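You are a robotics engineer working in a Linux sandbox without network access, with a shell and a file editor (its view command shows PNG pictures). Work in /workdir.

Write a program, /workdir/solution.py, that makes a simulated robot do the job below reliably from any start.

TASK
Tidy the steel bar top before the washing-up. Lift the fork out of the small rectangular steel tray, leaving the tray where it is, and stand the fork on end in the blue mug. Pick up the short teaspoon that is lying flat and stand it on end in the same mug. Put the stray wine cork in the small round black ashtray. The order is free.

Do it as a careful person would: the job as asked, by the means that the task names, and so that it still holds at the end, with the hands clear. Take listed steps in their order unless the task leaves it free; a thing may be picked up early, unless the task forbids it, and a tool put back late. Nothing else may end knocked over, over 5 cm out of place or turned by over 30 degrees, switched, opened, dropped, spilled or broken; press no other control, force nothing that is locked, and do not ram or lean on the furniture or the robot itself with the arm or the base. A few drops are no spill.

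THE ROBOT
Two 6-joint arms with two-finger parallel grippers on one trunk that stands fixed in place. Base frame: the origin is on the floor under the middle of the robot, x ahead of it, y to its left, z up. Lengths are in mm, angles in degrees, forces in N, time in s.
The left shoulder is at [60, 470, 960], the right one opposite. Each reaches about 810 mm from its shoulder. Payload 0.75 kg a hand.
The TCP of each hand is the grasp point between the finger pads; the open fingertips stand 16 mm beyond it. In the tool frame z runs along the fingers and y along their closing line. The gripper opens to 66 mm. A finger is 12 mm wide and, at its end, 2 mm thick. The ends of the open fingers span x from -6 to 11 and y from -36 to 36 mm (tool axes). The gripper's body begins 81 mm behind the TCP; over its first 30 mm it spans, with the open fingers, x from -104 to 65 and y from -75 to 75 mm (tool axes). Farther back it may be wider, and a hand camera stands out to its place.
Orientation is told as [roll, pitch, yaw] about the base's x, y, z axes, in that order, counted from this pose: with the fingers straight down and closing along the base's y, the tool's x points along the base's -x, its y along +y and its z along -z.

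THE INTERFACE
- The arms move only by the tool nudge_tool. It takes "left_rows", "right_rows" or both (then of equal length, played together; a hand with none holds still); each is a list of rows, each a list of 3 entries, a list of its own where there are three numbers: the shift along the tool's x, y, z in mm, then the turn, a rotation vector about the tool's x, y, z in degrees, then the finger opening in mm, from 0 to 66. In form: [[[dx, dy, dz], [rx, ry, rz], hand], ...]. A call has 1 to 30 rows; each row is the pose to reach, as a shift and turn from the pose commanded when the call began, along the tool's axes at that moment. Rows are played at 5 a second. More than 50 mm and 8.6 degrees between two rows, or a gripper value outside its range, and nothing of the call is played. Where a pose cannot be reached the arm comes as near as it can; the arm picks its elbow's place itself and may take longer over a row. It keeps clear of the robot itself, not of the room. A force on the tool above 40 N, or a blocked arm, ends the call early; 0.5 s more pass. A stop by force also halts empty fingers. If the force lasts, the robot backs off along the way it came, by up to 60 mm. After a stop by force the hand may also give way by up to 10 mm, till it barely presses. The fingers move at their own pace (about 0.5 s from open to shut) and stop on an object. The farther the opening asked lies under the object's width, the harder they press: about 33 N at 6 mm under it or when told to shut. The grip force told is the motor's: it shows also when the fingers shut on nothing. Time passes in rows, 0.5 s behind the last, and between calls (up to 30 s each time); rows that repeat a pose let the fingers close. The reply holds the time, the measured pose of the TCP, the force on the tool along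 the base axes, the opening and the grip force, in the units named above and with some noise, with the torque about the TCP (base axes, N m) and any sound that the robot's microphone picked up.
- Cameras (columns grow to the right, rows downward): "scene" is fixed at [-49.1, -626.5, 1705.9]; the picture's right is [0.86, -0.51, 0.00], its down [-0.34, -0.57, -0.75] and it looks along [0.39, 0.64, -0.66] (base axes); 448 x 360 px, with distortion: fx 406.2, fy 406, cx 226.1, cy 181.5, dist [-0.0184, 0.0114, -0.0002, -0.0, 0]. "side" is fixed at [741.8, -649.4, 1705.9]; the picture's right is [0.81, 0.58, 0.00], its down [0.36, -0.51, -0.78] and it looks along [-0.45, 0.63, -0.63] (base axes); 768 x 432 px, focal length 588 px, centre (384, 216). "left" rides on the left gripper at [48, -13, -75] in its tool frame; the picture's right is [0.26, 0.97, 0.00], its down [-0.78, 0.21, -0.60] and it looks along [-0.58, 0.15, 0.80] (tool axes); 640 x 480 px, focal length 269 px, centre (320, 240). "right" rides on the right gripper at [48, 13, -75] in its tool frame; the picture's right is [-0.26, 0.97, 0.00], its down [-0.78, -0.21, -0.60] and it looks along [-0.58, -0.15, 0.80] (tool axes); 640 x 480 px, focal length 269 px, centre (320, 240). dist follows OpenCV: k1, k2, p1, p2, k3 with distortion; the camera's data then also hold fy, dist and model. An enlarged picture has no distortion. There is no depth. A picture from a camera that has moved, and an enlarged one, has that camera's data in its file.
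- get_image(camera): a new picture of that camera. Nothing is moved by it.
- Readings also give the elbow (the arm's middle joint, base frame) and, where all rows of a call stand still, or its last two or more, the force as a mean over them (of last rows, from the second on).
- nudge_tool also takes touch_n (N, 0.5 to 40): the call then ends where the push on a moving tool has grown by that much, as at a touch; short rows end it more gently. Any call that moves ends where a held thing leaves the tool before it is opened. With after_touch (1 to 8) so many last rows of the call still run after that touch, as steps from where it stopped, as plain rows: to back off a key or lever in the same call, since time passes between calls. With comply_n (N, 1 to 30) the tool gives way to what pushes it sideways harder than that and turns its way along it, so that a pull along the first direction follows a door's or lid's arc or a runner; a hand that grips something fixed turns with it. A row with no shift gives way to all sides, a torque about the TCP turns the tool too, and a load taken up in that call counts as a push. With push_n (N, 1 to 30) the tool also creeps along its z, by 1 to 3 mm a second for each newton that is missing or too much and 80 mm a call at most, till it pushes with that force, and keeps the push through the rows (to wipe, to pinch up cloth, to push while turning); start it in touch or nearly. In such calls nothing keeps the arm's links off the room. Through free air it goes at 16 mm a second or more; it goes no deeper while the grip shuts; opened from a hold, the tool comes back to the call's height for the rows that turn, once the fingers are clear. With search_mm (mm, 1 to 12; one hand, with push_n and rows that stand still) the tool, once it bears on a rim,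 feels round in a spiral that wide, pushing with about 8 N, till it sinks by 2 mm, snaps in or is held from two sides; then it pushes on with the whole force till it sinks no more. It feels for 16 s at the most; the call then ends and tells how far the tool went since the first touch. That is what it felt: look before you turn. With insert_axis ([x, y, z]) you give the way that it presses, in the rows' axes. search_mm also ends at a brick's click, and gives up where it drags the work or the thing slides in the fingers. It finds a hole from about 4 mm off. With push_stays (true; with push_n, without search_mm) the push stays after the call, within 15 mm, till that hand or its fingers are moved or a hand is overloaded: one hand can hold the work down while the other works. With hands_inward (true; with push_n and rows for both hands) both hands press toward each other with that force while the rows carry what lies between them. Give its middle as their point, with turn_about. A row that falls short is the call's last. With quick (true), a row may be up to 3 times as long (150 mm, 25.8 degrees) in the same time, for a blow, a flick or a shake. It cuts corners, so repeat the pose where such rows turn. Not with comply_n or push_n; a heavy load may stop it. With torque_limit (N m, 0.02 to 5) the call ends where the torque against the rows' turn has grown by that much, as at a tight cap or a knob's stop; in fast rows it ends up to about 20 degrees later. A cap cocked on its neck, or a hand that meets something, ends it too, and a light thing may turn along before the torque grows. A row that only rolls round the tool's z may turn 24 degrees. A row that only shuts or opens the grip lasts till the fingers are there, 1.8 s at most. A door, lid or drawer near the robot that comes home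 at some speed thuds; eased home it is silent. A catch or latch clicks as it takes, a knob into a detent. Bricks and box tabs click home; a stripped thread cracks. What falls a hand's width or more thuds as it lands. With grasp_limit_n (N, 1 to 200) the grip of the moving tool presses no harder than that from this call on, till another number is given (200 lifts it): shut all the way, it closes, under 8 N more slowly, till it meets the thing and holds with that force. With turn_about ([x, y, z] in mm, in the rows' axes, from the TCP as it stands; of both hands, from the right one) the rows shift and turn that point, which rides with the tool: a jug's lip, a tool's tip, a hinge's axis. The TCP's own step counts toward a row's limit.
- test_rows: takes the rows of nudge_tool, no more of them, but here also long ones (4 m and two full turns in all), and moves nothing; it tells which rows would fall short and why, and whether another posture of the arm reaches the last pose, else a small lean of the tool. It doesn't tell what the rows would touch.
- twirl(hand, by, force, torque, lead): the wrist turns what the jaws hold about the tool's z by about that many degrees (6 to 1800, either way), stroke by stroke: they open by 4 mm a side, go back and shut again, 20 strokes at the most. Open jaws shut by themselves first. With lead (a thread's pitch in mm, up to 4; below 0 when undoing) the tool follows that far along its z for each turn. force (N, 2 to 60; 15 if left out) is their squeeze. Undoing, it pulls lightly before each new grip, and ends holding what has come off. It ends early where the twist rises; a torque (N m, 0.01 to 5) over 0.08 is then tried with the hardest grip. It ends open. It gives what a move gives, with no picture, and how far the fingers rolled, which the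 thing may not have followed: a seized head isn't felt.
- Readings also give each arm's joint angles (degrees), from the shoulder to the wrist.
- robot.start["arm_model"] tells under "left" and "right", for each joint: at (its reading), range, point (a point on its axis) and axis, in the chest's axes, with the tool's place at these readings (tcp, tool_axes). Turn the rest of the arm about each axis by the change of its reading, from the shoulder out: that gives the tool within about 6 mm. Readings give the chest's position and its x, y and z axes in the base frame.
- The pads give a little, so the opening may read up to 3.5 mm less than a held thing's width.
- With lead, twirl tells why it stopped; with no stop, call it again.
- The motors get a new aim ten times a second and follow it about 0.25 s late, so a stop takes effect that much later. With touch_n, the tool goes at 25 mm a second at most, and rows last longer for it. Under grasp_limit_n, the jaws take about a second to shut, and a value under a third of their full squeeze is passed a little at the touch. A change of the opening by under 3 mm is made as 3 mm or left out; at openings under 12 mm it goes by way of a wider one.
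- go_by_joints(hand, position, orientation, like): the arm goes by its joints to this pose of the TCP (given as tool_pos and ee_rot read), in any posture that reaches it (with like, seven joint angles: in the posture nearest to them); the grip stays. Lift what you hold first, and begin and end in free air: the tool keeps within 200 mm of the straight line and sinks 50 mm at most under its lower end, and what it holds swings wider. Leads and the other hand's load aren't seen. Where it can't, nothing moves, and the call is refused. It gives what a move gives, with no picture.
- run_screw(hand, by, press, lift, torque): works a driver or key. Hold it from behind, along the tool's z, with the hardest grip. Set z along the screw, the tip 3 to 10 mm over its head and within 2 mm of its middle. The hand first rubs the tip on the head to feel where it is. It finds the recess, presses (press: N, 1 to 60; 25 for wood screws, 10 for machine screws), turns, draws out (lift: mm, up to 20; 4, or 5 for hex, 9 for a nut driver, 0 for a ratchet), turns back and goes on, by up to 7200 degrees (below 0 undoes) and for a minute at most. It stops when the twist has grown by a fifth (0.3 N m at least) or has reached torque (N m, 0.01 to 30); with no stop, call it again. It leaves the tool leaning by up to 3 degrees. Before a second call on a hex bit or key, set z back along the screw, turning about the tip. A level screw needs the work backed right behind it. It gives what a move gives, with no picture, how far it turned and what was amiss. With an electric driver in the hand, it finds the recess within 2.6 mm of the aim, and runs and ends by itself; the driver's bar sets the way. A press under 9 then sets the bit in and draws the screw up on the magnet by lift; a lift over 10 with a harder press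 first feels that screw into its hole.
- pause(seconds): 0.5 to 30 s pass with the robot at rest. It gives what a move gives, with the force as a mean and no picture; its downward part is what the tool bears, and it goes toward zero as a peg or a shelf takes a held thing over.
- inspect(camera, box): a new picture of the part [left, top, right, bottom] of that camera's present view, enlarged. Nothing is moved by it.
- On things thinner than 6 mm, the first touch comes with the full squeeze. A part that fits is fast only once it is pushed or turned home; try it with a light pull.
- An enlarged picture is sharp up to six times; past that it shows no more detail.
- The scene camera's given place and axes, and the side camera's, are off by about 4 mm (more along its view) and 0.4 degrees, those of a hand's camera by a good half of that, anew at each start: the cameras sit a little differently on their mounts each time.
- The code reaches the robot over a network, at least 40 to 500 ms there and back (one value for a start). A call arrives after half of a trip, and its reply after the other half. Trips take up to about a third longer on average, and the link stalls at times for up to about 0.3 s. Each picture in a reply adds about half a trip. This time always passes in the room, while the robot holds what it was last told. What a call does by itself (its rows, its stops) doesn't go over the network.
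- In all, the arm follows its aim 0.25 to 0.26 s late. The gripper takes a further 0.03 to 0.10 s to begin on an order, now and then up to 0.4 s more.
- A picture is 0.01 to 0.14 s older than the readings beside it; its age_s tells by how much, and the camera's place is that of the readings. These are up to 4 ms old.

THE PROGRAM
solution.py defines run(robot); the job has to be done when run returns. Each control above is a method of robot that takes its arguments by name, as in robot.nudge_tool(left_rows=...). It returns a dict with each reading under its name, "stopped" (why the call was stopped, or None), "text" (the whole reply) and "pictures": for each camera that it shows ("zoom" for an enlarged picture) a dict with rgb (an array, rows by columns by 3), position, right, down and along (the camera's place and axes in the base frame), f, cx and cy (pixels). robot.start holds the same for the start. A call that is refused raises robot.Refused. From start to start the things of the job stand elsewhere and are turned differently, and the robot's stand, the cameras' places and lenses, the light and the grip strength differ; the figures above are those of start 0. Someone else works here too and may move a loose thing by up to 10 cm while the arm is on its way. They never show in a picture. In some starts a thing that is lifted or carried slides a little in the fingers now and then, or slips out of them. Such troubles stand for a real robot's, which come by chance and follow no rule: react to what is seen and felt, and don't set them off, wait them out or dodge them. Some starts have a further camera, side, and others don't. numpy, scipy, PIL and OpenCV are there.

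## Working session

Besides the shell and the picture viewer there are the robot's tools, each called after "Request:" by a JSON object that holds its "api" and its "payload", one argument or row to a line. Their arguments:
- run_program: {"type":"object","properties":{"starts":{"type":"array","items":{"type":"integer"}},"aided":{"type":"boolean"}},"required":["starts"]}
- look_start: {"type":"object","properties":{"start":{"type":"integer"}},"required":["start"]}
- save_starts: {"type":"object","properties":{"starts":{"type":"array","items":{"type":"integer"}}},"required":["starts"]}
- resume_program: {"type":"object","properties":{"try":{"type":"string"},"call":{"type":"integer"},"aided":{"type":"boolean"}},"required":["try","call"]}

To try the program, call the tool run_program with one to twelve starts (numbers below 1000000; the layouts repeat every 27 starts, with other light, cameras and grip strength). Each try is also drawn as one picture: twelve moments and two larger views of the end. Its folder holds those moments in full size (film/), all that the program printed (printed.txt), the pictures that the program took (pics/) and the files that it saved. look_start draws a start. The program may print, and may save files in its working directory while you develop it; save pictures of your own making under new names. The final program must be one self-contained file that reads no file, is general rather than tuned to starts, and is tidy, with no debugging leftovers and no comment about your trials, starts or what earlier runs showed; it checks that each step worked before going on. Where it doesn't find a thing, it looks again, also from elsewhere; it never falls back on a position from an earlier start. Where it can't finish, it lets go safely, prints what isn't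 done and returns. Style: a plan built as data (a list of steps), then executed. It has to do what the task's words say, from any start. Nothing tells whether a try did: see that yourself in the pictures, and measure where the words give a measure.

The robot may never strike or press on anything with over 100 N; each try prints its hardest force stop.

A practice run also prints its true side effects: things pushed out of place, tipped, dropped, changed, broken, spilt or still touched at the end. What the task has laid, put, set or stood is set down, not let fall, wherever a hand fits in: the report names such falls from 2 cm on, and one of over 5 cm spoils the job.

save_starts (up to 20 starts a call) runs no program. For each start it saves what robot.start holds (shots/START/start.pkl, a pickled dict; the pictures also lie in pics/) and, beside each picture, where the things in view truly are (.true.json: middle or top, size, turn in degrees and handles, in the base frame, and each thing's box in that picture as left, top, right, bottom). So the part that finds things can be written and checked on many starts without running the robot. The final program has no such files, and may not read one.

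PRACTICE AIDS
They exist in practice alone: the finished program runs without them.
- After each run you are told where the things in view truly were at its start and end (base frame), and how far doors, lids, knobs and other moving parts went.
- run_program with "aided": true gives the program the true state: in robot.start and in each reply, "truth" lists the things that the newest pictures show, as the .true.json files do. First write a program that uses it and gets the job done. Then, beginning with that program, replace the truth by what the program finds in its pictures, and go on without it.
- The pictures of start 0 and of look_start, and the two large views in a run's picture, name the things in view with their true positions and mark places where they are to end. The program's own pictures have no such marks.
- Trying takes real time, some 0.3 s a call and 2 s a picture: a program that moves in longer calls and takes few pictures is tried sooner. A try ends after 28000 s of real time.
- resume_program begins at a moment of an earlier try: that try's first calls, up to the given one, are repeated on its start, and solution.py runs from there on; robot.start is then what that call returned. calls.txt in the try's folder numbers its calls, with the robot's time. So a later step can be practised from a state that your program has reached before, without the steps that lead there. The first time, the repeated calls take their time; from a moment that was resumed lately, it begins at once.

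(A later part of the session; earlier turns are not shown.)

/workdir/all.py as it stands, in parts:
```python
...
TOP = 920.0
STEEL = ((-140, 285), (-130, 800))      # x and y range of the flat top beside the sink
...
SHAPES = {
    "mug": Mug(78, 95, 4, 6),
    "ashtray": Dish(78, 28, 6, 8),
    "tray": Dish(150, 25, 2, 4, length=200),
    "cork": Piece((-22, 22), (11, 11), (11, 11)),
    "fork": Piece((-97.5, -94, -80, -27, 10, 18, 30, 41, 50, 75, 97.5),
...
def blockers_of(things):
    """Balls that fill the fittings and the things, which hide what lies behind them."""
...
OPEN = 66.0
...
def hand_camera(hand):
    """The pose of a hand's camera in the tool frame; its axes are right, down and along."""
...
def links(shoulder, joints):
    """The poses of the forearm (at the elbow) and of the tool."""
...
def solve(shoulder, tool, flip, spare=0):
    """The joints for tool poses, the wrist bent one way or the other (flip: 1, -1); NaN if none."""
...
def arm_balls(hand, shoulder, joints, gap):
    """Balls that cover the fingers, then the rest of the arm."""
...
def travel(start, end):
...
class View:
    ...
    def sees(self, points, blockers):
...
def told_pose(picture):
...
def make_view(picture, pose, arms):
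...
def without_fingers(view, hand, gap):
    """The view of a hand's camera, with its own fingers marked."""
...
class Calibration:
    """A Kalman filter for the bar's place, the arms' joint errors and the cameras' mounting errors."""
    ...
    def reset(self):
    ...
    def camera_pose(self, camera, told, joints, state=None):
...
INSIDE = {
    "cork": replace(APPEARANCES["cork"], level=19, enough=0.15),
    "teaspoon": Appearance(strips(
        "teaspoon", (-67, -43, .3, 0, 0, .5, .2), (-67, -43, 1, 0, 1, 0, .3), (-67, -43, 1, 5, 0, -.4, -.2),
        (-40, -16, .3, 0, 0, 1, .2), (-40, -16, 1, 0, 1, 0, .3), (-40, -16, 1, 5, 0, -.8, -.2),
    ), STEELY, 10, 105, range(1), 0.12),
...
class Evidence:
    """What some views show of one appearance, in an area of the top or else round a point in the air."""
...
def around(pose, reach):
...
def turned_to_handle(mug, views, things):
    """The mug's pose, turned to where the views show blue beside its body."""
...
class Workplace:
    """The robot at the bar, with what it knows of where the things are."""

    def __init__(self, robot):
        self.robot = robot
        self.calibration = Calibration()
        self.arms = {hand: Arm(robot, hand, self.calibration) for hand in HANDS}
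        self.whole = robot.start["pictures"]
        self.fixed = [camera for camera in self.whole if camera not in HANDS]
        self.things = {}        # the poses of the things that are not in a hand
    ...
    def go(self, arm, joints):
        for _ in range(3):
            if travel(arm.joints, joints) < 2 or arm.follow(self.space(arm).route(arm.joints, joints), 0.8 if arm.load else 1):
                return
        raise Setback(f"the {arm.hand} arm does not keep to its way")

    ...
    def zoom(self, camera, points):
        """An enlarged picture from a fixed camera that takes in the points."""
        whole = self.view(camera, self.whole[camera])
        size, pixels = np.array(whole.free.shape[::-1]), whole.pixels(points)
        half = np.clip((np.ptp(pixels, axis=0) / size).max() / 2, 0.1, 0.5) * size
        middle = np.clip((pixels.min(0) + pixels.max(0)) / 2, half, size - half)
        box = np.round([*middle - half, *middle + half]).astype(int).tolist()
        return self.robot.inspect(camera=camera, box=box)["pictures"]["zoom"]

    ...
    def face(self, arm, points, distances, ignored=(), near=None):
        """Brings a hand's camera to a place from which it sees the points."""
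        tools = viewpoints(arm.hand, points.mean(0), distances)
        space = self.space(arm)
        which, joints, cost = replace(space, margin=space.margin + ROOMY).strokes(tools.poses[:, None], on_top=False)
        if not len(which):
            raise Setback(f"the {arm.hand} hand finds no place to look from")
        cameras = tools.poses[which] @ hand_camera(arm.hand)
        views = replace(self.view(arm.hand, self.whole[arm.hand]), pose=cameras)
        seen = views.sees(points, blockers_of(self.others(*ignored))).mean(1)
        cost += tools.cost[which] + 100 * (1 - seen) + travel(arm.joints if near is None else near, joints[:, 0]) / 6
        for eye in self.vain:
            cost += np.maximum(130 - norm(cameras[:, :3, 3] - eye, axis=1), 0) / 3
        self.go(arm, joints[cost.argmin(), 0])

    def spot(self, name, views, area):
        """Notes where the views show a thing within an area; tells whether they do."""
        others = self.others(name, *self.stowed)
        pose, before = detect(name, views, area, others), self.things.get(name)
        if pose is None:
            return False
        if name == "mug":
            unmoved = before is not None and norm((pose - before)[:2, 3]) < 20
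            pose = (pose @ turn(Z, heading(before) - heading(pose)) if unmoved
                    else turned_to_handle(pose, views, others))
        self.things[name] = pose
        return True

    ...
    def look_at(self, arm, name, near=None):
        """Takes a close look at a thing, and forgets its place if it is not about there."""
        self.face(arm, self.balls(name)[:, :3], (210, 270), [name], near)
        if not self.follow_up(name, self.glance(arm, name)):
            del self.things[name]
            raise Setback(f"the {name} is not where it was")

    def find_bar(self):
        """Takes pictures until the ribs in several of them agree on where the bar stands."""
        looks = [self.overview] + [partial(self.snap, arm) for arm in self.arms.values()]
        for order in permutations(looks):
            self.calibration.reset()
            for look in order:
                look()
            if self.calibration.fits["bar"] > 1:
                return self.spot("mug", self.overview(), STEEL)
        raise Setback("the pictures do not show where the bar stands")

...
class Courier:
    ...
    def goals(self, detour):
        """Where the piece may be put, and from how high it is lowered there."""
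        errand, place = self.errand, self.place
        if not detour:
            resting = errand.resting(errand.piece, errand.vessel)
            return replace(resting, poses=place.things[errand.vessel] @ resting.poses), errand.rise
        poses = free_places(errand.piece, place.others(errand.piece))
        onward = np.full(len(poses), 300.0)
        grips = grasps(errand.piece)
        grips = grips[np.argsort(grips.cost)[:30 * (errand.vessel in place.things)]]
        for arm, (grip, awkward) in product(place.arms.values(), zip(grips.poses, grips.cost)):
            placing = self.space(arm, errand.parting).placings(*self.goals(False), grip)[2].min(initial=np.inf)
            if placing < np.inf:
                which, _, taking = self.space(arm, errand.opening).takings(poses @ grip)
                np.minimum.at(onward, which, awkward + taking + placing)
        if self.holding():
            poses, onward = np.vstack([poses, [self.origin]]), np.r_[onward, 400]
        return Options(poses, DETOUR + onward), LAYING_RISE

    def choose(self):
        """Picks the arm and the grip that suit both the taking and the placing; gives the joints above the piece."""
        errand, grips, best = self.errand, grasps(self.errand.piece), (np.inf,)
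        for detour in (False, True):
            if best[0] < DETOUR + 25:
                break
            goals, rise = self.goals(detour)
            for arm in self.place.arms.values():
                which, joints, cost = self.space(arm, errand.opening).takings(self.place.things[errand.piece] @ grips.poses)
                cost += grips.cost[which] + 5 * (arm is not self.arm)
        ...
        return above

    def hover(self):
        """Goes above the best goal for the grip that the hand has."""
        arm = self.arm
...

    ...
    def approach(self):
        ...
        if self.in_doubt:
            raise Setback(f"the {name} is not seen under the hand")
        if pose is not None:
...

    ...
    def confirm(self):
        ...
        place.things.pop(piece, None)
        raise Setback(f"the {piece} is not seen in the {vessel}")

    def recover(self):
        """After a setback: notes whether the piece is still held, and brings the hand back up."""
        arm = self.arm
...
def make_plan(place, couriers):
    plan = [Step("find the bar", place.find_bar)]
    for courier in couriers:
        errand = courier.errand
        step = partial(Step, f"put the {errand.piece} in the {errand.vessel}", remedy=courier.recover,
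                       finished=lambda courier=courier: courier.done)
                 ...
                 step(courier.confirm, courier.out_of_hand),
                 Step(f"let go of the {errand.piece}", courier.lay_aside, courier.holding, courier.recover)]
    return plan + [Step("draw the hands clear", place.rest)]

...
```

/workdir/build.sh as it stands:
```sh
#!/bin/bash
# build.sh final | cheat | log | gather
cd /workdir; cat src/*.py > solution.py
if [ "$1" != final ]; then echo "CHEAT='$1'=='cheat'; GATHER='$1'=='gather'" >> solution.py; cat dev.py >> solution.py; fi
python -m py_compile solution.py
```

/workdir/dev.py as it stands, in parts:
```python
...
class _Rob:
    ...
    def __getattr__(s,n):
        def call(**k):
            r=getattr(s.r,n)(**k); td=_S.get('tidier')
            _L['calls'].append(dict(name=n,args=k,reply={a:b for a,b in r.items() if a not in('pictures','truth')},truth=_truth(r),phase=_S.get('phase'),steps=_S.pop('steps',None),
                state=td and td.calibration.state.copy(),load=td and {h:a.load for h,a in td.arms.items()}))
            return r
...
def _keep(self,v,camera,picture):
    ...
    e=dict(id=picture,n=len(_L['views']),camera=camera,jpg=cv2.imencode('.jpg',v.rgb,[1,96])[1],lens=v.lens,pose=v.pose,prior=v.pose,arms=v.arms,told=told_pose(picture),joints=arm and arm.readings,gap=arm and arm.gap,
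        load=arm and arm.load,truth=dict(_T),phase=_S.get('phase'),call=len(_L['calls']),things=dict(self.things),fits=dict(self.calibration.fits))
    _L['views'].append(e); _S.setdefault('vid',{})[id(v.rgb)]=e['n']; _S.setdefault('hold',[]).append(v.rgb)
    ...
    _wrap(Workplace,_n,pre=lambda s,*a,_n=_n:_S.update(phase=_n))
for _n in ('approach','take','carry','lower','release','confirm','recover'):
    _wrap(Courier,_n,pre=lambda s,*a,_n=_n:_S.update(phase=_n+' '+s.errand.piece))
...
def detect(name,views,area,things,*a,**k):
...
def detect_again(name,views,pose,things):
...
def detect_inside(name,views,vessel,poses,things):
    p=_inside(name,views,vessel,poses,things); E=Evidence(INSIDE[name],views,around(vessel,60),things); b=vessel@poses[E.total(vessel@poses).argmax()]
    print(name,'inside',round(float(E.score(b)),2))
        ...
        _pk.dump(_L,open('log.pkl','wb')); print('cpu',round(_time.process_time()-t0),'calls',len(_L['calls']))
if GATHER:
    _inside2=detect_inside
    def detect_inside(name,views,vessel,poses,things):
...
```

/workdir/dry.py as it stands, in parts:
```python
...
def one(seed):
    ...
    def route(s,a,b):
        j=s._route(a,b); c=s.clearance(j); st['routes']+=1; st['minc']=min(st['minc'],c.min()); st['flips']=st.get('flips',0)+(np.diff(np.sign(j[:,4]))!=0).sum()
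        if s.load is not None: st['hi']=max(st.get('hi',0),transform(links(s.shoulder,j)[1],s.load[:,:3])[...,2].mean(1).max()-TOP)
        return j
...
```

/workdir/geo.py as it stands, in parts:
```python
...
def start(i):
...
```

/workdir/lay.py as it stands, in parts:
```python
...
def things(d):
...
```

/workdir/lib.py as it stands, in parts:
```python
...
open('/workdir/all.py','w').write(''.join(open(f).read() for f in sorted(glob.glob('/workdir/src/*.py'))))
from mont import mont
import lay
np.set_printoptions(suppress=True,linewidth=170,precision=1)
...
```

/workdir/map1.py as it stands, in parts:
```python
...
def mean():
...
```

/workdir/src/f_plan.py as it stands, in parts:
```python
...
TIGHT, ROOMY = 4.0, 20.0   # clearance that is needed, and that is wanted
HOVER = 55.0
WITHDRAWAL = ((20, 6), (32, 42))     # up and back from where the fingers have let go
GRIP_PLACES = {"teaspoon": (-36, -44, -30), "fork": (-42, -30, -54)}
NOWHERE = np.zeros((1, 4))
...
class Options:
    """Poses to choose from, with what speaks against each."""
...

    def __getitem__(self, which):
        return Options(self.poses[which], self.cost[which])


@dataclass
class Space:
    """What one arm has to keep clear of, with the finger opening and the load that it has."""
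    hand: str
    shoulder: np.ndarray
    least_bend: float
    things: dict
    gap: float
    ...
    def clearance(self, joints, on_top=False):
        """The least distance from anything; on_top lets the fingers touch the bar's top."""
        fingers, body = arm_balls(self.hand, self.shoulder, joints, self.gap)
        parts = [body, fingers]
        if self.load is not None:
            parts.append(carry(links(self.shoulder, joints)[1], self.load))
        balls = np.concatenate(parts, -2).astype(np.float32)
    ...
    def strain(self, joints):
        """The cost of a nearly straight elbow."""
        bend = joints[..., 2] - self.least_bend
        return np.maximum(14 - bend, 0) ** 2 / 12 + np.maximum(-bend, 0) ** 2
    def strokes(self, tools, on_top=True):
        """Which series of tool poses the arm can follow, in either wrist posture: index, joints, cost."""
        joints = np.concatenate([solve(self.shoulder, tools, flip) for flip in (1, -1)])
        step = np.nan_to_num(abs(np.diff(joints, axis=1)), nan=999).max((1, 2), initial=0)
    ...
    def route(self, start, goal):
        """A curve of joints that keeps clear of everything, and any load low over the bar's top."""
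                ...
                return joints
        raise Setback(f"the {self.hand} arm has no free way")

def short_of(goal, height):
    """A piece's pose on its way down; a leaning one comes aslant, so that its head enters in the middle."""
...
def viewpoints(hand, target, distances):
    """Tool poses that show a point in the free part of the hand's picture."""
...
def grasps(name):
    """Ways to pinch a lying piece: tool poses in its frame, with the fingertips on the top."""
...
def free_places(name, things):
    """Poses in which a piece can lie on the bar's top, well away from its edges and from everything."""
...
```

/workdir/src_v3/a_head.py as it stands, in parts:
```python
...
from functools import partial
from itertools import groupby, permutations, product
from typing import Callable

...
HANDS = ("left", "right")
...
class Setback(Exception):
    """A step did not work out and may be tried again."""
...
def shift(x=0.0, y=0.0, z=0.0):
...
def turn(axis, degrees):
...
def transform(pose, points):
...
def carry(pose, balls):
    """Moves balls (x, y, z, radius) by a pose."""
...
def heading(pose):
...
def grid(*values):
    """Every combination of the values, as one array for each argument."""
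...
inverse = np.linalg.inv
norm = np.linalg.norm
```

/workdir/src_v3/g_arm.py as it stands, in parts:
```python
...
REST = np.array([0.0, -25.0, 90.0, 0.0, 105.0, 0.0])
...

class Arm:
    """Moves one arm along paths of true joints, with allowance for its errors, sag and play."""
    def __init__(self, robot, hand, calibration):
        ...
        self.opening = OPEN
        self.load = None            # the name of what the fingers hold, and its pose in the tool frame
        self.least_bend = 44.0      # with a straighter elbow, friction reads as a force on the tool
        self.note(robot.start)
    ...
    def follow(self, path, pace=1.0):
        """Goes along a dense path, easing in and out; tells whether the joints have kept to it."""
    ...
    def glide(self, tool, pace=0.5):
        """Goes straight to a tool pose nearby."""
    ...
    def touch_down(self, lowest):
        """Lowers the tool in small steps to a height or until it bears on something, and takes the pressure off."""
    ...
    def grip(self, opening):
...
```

```bash
cd /workdir && cat > src/i_job.py <<'E'


# ---------------------------------------------------------------------------- looking

HALVES = (((-150, 280), (-130, 280)), ((-150, 250), (180, 600)))
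SURVEY = {"right": (((-130, 130), (-90, 90)), ((-100, 260), (70, 250))),
          "left": (((-140, 60), (340, 580)), ((-140, 80), (130, 370)))}
NEARBY = 110     # how far from its last place a thing is sought


def lattice(area):
    return grid(*(np.linspace(*span, 5) for span in area), [TOP]).T


class Workplace:
    """The robot at the bar, with what it knows of where the things are."""

    def __init__(self, robot):
        self.robot = robot
        self.calibration = Calibration()
        self.arms = {hand: Arm(robot, hand, self.calibration) for hand in HANDS}
        self.whole = robot.start["pictures"]
        self.fixed = [camera for camera in self.whole if camera not in HANDS]
        self.things = {}        # the poses of the things that are not in a hand
        self.stowed = set()     # the pieces that have been let go in their vessels
        self.vain = []          # the places from which a camera has looked in vain

    def other(self, arm):
        return next(other for other in self.arms.values() if other is not arm)

    def others(self, *names):
        return {name: pose for name, pose in self.things.items() if name not in names}

    def balls(self, name):
        return carry(self.things[name], SHAPES[name].balls())

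    def space(self, arm):
        load = arm.load and carry(arm.load.pose, SHAPES[arm.load.name].balls())
        margin = 25 if self.calibration.fits[arm.hand] < 2 else 0
        return Space(arm, self.things, arm.gap, self.other(arm).balls(), load, margin)

    def go(self, arm, joints):
        for _ in range(3):
            if travel(arm.joints, joints) < 2:
                return
            if arm.follow(self.space(arm).route(arm.joints, joints), 0.8 if arm.load else 1):
                return
        raise Setback(f"the {arm.hand} arm does not keep to its way")

    def rest(self):
        for arm in self.arms.values():
            self.go(arm, REST)

    def view(self, camera, picture):
        arm = self.arms.get(camera)
        pose = self.calibration.camera_pose(camera, told_pose(picture), arm and arm.readings)
        view = make_view(picture, pose, np.vstack([other.balls() for other in self.arms.values() if other is not arm]))
        return without_fingers(view, camera, arm.gap) if arm else view

    def learn(self, camera, picture):
        arm = self.arms.get(camera)
        return self.calibration.learn(self.view(camera, picture), camera, told_pose(picture),
                                      arm and arm.readings, blockers_of(self.things) if self.things else NOWHERE)

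    def snap(self, arm):
        return self.learn(arm.hand, self.robot.get_image(camera=arm.hand)["pictures"][arm.hand])

    def zoom(self, camera, points):
        """An enlarged picture from a fixed camera that takes in the points."""
        whole = self.view(camera, self.whole[camera])
        size, pixels = np.array(whole.free.shape[::-1]), whole.pixels(points)
        half = np.clip((np.ptp(pixels, axis=0) / size).max() / 2, 0.1, 0.5) * size
        middle = np.clip((pixels.min(0) + pixels.max(0)) / 2, half, size - half)
        box = np.round([*middle - half, *middle + half]).astype(int).tolist()
        return self.robot.inspect(camera=camera, box=box)["pictures"]["zoom"]

    def overview(self):
        return [self.learn(camera, self.zoom(camera, lattice(area))) for camera in self.fixed for area in HALVES]

    def glance(self, arm, name):
        """Views of a thing and its surroundings, from a hand's camera and from the fixed ones."""
        surroundings = lattice(self.things[name][:2, 3, None] + [-130, 130])
        points = np.vstack([surroundings, self.balls(name)[:, :3] + [0, 0, 100]])
        return [self.snap(arm)] + [self.view(camera, self.zoom(camera, points)) for camera in self.fixed]

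    def face(self, arm, points, distances, ignored, near=None):
        """Brings a hand's camera to a place from which it sees the points, not far from some joints."""
        tools, space = viewpoints(arm.hand, points.mean(0), distances), self.space(arm)
        which, joints, cost = replace(space, margin=space.margin + ROOMY).strokes(tools.poses[:, None], on_top=False)
        if not len(which):
            raise Setback(f"the {arm.hand} hand finds no place to look from")
        cameras = tools.poses[which] @ hand_camera(arm.hand)
        views = replace(self.view(arm.hand, self.whole[arm.hand]), pose=cameras)
        seen = views.sees(points, blockers_of(self.others(*ignored))).mean(1)
        cost += tools.cost[which] + 100 * (1 - seen) + travel(arm.joints if near is None else near, joints[:, 0]) / 6
        for eye in self.vain:
            cost += np.maximum(130 - norm(cameras[:, :3, 3] - eye, axis=1), 0) / 3
        self.go(arm, joints[cost.argmin(), 0])

    def spot(self, name, views, area):
        """Notes where the views show a thing within an area; tells whether they do."""
        others = self.others(name, *self.stowed)
        pose, before = detect(name, views, area, others), self.things.get(name)
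        if pose is None:
            return False
        if name == "mug":
            unmoved = before is not None and norm((pose - before)[:2, 3]) < 20
            pose = pose @ turn(Z, heading(before) - heading(pose)) if unmoved else turned_to_handle(pose, views, others)
        self.things[name] = pose
        return True

    def follow_up(self, name, views):
        return self.spot(name, views, around(self.things[name], NEARBY))

    def look_at(self, arm, name, near=None):
        """Takes a close look at a thing, and forgets its place if it is not about there."""
        self.face(arm, self.balls(name)[:, :3], (210, 270), [name], near)
        if not self.follow_up(name, self.glance(arm, name)):
            del self.things[name]
            raise Setback(f"the {name} is not where it was")

    def look_round(self):
        """Views of the whole top from every camera."""
        views = []
        for hand, areas in SURVEY.items():
            arm = self.arms[hand]
            self.go(self.other(arm), REST)
            for area in areas:
                self.face(arm, lattice(area), (310, 380), set(self.things) - {"mug"})
                views.append(self.snap(arm))
        self.rest()
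        return views + self.overview()

    def survey(self):
        """Finds all the things anew, looking from other places too if one is missing; gives the views."""
        held = {arm.load.name for arm in self.arms.values() if arm.load}
        missing, views = [name for name in SHAPES if name not in self.stowed | held], []
        for _ in range(2):
            fresh = self.look_round()
            views += fresh
            self.things = self.others(*missing)
            missing = [name for name in missing if not self.spot(name, views, STEEL)]
            if not missing:
                break
            self.vain += [view.pose[:3, 3] for view in fresh]
        return views

    def find_bar(self):
        """Takes pictures until the ribs in several of them agree on where the bar stands."""
        looks = [self.overview] + [partial(self.snap, arm) for arm in self.arms.values()]
        for order in permutations(looks):
            self.calibration.reset()
            for look in order:
                look()
            if self.calibration.fits["bar"] > 1:
                self.spot("mug", self.overview(), STEEL)
                return
        raise Setback("the pictures do not show where the bar stands")


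# ---------------------------------------------------------------------------- handling

DETOUR = 45.0       # the cost of laying a piece down on its way, to take a better grip
LAYING_RISE = 45.0


@dataclass(frozen=True)
class Errand:
    piece: str
    vessel: str
    resting: Callable    # gives the poses that the piece may be left in
    settling: Callable   # and those that it may come to by itself
    rise: float          # from how high it is lowered
    width: tuple         # the least and the most that the opening reads when it is held
    opening: float       # of the fingers, to take it
    parting: float       # and to let it go


class Courier:
    """Takes one piece to its vessel. Its actions raise a Setback unless they see or feel that they have worked."""

    def __init__(self, place, errand):
        self.place, self.errand = place, errand
        self.piece, self.vessel = errand.piece, errand.vessel
        self.arm = self.grip = self.origin = self.goal = None
        self.above = None      # the tool pose from which the hand has gone down, while it is down
        self.detour = False    # whether the piece goes onto the top instead of into its vessel
        self.in_doubt = False  # whether the piece needs a second look before the fingers feel for it
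        self.seen_inside = False

    def lying(self):
        return self.piece in set(self.place.things) - self.place.stowed

    def holding(self):
        return bool(self.arm and self.arm.load)

    def out_of_hand(self):
        return not self.lying() and not self.holding()

    def lost(self):
        return self.vessel not in self.place.things or not (self.piece in self.place.things or self.holding())

    def finished(self):
        return self.seen_inside

    def gripping(self):
        return self.errand.width[0] < self.arm.gap < self.errand.width[1]

    def feel(self):
        if not self.gripping():
            raise Setback(f"the fingers do not hold the {self.piece}")

    def space(self, arm, gap):
        return Space(arm, self.place.others(self.piece, *self.place.stowed), gap, NOWHERE)

    def takings(self, arm, tools):
        return self.space(arm, self.errand.opening).takings(tools)

    def placings(self, arm, goals, grip):
        return self.space(arm, self.errand.parting).placings(*goals, grip)

    def goals(self, detour):
        """Where the piece may be put, and from how high it is lowered there."""
        place = self.place
        if not detour:
            resting = self.errand.resting(self.piece, self.vessel)
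            return replace(resting, poses=place.things[self.vessel] @ resting.poses), self.errand.rise
        poses = free_places(self.piece, place.others(self.piece))
        onward = np.full(len(poses), 300.0)
        if self.vessel in place.things:
            grips = grasps(self.piece)
            for arm, k in product(place.arms.values(), np.argsort(grips.cost)[:30]):
                placing = self.placings(arm, self.goals(False), grips.poses[k])[2]
                if len(placing):
                    which, _, taking = self.takings(arm, poses @ grips.poses[k])
                    np.minimum.at(onward, which, grips.cost[k] + taking + placing.min())
        if self.holding():
            poses, onward = np.vstack([poses, [self.origin]]), np.r_[onward, 400]
        return Options(poses, DETOUR + onward), LAYING_RISE

    def choose(self):
        """Picks the arm and the grip that suit both the taking and the placing; gives the joints above the piece."""
        grips, least, best = grasps(self.piece), np.inf, None
        for detour in (False, True):
            if least < DETOUR + 25:
                break
            goals = self.goals(detour)
            for arm in self.place.arms.values():
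                which, joints, cost = self.takings(arm, self.place.things[self.piece] @ grips.poses)
                cost += grips.cost[which] + 5 * (arm is not self.arm)
                for k in np.argsort(cost):
                    if cost[k] + goals[0].cost.min(initial=np.inf) >= least:
                        break
                    _, ends, placing = self.placings(arm, goals, grips.poses[which[k]])
                    total = cost[k] + (placing + travel(joints[k, 0], ends[:, 0]) / 10).min(initial=np.inf)
                    if total < least:
                        least, best = total, (arm, grips.poses[which[k]], detour, joints[k, 0])
        if best is None:
            del self.place.things[self.piece]
            raise Setback(f"no hand gets a grip on the {self.piece}")
        self.arm, self.grip, self.detour, above = best
        self.place.go(self.place.other(self.arm), REST)
        return above

    def hover(self):
        """Goes above the best goal for the grip that the hand has."""
        arm = self.arm
        for detour in (self.detour, True):
            goals = self.goals(detour)
            which, joints, cost = self.placings(arm, goals, self.grip)
            if len(which):
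                k = (cost + travel(arm.joints, joints[:, 0]) / 10).argmin()
                self.detour, self.goal = detour, goals[0].poses[which[k]]
                self.place.go(arm, joints[k, 0])
                self.feel()
                return
        raise Setback(f"the {self.piece} cannot be put anywhere")

    def locate(self):
        self.place.survey()
        if self.vessel not in self.place.things:
            raise Setback(f"the {self.vessel} is not in sight")

    def approach(self):
        place, name = self.place, self.piece
        above = self.choose()
        place.look_at(self.arm, name, above)
        above = self.choose()
        place.go(self.arm, above)
        pose = detect_again(name, place.glance(self.arm, name), place.things[name], place.others(name))
        self.in_doubt = pose is None and not self.in_doubt
        if self.in_doubt:
            raise Setback(f"the {name} is not seen under the hand")
        if pose is not None:
            place.things[name] = pose

    def take(self):
        arm = self.arm
        tool = self.place.things[self.piece] @ self.grip
        self.above, arm.opening = arm.tool, self.errand.opening
        arm.glide(tool @ shift(z=-25))
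        arm.glide(shift(z=7) @ tool)
        arm.touch_down(tool[2, 3] - 14)
        arm.grip(0)
        self.feel()
        self.origin, arm.load = self.place.things.pop(self.piece), Load(self.piece, inverse(self.grip))
        arm.glide(arm.tool @ shift(z=-HOVER))
        self.above = None
        self.feel()

    def bring(self):
        self.hover()
        if not self.detour:
            if not self.place.follow_up(self.vessel, self.place.glance(self.arm, self.vessel)):
                self.place.look_at(self.arm, self.vessel)
            self.hover()

    def lower(self):
        arm, place = self.arm, self.place
        self.above, level = arm.tool, (self.goal @ self.grip)[2, 3]
        for height in ((arm.tool[2, 3] - level) / 2, 12):
            arm.glide(short_of(self.goal, height) @ self.grip, 0.4)
        arm.touch_down(level - 2)
        self.feel()
        if not self.detour:
            expected = place.things[self.vessel]
            place.follow_up(self.vessel, place.glance(arm, self.vessel))
            if norm((place.things[self.vessel] - expected)[:2, 3]) > 18:
                raise Setback(f"the {self.vessel} is no longer under the hand")

    def release(self):
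        arm, place = self.arm, self.place
        arm.grip(self.errand.parting)
        arm.load, place.things[self.piece] = None, self.goal
        if not self.detour:
            place.stowed.add(self.piece)
        tool = arm.tool
        for up, back in WITHDRAWAL:
            arm.glide(shift(z=up) @ tool @ shift(z=-back))
        self.above, arm.opening = None, OPEN

    def confirm(self):
        """Looks into the vessel from up to three places and, if the piece is not seen there, over the whole top."""
        place, piece, vessel = self.place, self.piece, self.vessel
        poses, earlier = self.errand.settling(piece, vessel), []
        ends = transform(place.things[vessel] @ poses[::97], SHAPES[piece].balls()[:1, :3])[:, 0]
        arm = self.arm or min(place.arms.values(), key=lambda arm: norm(arm.shoulder - ends[0]))
        for _ in range(3):
            place.face(arm, np.vstack([ends, place.balls(vessel)[:, :3]]), (250, 310), [vessel, *place.stowed])
            views = place.glance(arm, vessel)
            if place.follow_up(vessel, views):
                others = place.others(vessel, *place.stowed)
                pose = detect_inside(piece, earlier + views, place.things[vessel], poses, others)
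                if pose is not None:
                    place.things[piece], self.seen_inside = pose, True
                    place.stowed.add(piece)
                    return
                earlier.append(views[0])
            place.vain.append(views[0].pose[:3, 3])
        if place.spot(piece, place.survey(), STEEL):
            place.stowed.discard(piece)
        raise Setback(f"the {piece} is not seen in the {vessel}")

    def recover(self):
        """After a setback: notes whether the piece is still held, and brings the hand back up."""
        arm = self.arm
        if arm is None:
            return
        if not (arm.load and self.gripping()):
            arm.load = None
            arm.grip(max(arm.gap, self.errand.opening))
        if self.above is not None:
            above, self.above = self.above, None
            arm.glide(above)
        if not arm.load:
            arm.opening = OPEN

    def lay_aside(self):
        self.detour = True
        self.hover()
        self.lower()
        self.release()


# ---------------------------------------------------------------------------- the plan

TRIES = 8
ERRANDS = (Errand("cork", "ashtray", lying_in, rolling_in, rise=45, width=(15, 26), opening=42, parting=31),
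           Errand("teaspoon", "mug", standing_in, leaning_in, rise=122, width=(0.6, 14), opening=30, parting=22),
           Errand("fork", "mug", standing_in, leaning_in, rise=122, width=(0.6, 14), opening=30, parting=22))


def always():
    return True


@dataclass(frozen=True)
class Step:
    title: str
    actions: list                  # each with the condition under which it is due
    finished: Callable = always
    remedy: Callable = always      # applied after a setback, before the step begins again
    vital: bool = False            # whether nothing may follow if it fails


def make_plan(place):
    plan = [Step("find the bar", [(place.find_bar, always)], vital=True)]
    for errand in ERRANDS:
        courier = Courier(place, errand)
        actions = [(courier.locate, courier.lost),
                   (courier.approach, courier.lying),
                   (courier.take, courier.lying),
                   (courier.bring, courier.holding),
                   (courier.lower, courier.holding),
                   (courier.release, courier.holding),
                   (courier.confirm, courier.out_of_hand)]
        plan += [Step(f"put the {errand.piece} in the {errand.vessel}", actions, courier.finished, courier.recover),
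                 Step(f"let go of the {errand.piece}", [(courier.lay_aside, courier.holding)],
                      remedy=courier.recover, vital=True)]
    return plan + [Step("draw the hands clear", [(place.rest, always)])]


def attempt(action):
    try:
        action()
        return True
    except Setback as setback:
        print(f"Setback: {setback}")
        return False


def execute(step):
    """Goes through a step's actions until it is finished; tells whether it is."""
    for _ in range(TRIES):
        if not all(attempt(action) for action, due in step.actions if due()):
            attempt(step.remedy)
        elif step.finished():
            return True
    return False


def run(robot):
    plan, undone = make_plan(Workplace(robot)), []
    while plan:
        step = plan.pop(0)
        if not execute(step):
            undone.append(step)
            if step.vital:
                break
    for step in undone + plan:
        print(f"Not done: {step.title}")
E
python - <<'E'
import re
p='/workdir/src/f_plan.py'; s=open(p).read()
s=s.replace('''    hand: str
    shoulder: np.ndarray
    least_bend: float
    things: dict''','''    arm: "Arm"
    things: dict''')
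s=s.replace("arm_balls(self.hand, self.shoulder, joints, self.gap)","arm_balls(self.arm.hand, self.arm.shoulder, joints, self.gap)")
s=s.replace("links(self.shoulder,","links(self.arm.shoulder,").replace("solve(self.shoulder,","solve(self.arm.shoulder,").replace("self.least_bend","self.arm.least_bend").replace("{self.hand}","{self.arm.hand}")
s=s.replace('''
    def __getitem__(self, which):
        return Options(self.poses[which], self.cost[which])
''','')
open(p,'w').write(s)
p='/workdir/src/g_arm.py'; s=open(p).read()
s=s.replace('''class Arm:''','''class Load(NamedTuple):
    name: str
    pose: np.ndarray    # in the tool frame


class Arm:''').replace('''        self.load = None            # the name of what the fingers hold, and its pose in the tool frame
''','''        self.load = None
''')
open(p,'w').write(s)
p='/workdir/src/a_head.py'; s=open(p).read()
s=s.replace("from itertools import groupby, permutations, product","from itertools import permutations, product").replace("from typing import Callable","from typing import Callable, NamedTuple")
open(p,'w').write(s)
p='/workdir/dev.py'; s=open(p).read()
s=s.replace("load=td and {h:a.load for h,a in td.arms.items()}","load=td and {h:a.load and tuple(a.load) for h,a in td.arms.items()}").replace("load=arm and arm.load,","load=arm and arm.load and tuple(arm.load),")
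s=s.replace("'take','carry','lower'","'take','bring','lower'")
s=s.replace("E=Evidence(INSIDE[name],views,around(vessel,60),things); b=vessel@poses[E.total(vessel@poses).argmax()]","E=Evidence(INSIDE[name],views,things,point=vessel[:3,3]+[0,0,INSIDE[name].level]); b=p if p is not None else vessel@poses[E.total(vessel@poses).argmax()]")
s=s[:s.index('if GATHER:')]
open(p,'w').write(s)
p='/workdir/lib.py'; s=open(p).read(); s=s.replace("from mont import mont","from mont import mont\nfrom itertools import groupby"); open(p,'w').write(s)
p='/workdir/dry.py'; s=open(p).read(); s=s.replace("links(s.shoulder,j)","links(s.arm.shoulder,j)"); open(p,'w').write(s)
E
grep -n "self.shoulder\|self.hand" src/f_plan.py; time python dry.py 0 27
```

```text
0 cl tl* tr fr rows 719 minc 21 hi 226 flips 0 17s 
1 cl tl fr* fl rows 758 minc 14 hi 226 flips 2 11s 
2 cl tr fr rows 637 minc 20 hi 222 flips 0 10s 
3 cl tr fr rows 582 minc 16 hi 222 flips 0 9s 
4 cl tl fr rows 734 minc 17 hi 222 flips 2 11s 
5 cl tr fr rows 622 minc 23 hi 240 flips 4 9s 
6 cl tr fr rows 599 minc 18 hi 227 flips 2 7s 
7 cl tl fr rows 607 minc 11 hi 237 flips 2 10s 
8 cl tl fr rows 596 minc 11 hi 227 flips 2 10s 
9 cl tr fr rows 597 minc 19 hi 235 flips 4 8s 
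10 cl tl* tl fr rows 697 minc 9 hi 222 flips 0 16s 
11 cl tr fr rows 583 minc 14 hi 226 flips 0 10s 
12 cl tr fr rows 580 minc 11 hi 222 flips 0 11s 
13 cl tr fr rows 629 minc 17 hi 223 flips 0 11s 
14 cl tr* tr fr rows 709 minc 11 hi 225 flips 0 11s 
15 cl tr fr rows 694 minc 13 hi 222 flips 0 9s 
16 cl tr fr rows 627 minc 9 hi 226 flips 4 8s 
17 cl tl* tr fr rows 705 minc 16 hi 225 flips 0 13s 
18 cl tr fr rows 577 minc 17 hi 225 flips 0 7s 
19 cl tl fr rows 574 minc 14 hi 225 flips 2 9s 
20 cl tr fr rows 628 minc 15 hi 226 flips 4 9s 
21 cl tr fr rows 673 minc 9 hi 223 flips 0 10s 
22 cl tr fr rows 578 minc 19 hi 225 flips 0 9s 
23 cl tl* tr fr rows 728 minc 11 hi 222 flips 0 16s 
24 cl tl* tl fr rows 735 minc 20 hi 228 flips 2 16s 
25 cl tr fr rows 558 minc 19 hi 222 flips 0 8s 
26 cl tl* tl fr rows 722 minc 18 hi 228 flips 2 19s 
real	2m33.516s
user	4m47.971s
sys	0m4.451s
```

```bash
cd /workdir && python - <<'E'
p='src/i_job.py'; s=open(p).read()
s=s.replace('''        arm = self.arms.get(camera)
        return self.calibration.learn(self.view(camera, picture), camera, told_pose(picture),
                                      arm and arm.readings, blockers_of(self.things) if self.things else NOWHERE)
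''','''        arm = self.arms.get(camera)
        blockers = blockers_of(self.things) if self.calibration.fits["bar"] else NOWHERE
        return self.calibration.learn(self.view(camera, picture), camera, told_pose(picture),
                                      arm and arm.readings, blockers)
''')
open(p,'w').write(s)
p='src/f_plan.py'; s=open(p).read(); s=s.replace('arm: "Arm"','arm: Arm'); open(p,'w').write(s)
E
mv src/g_arm.py src/f_arm.py; mv src/f_plan.py src/g_plan.py; ./build.sh log; awk 'length>120{print FILENAME": "FNR": "length}' src/*.py
```

```text
src/c_kin.py: 70: 121
src/h_find.py: 120: 121
```

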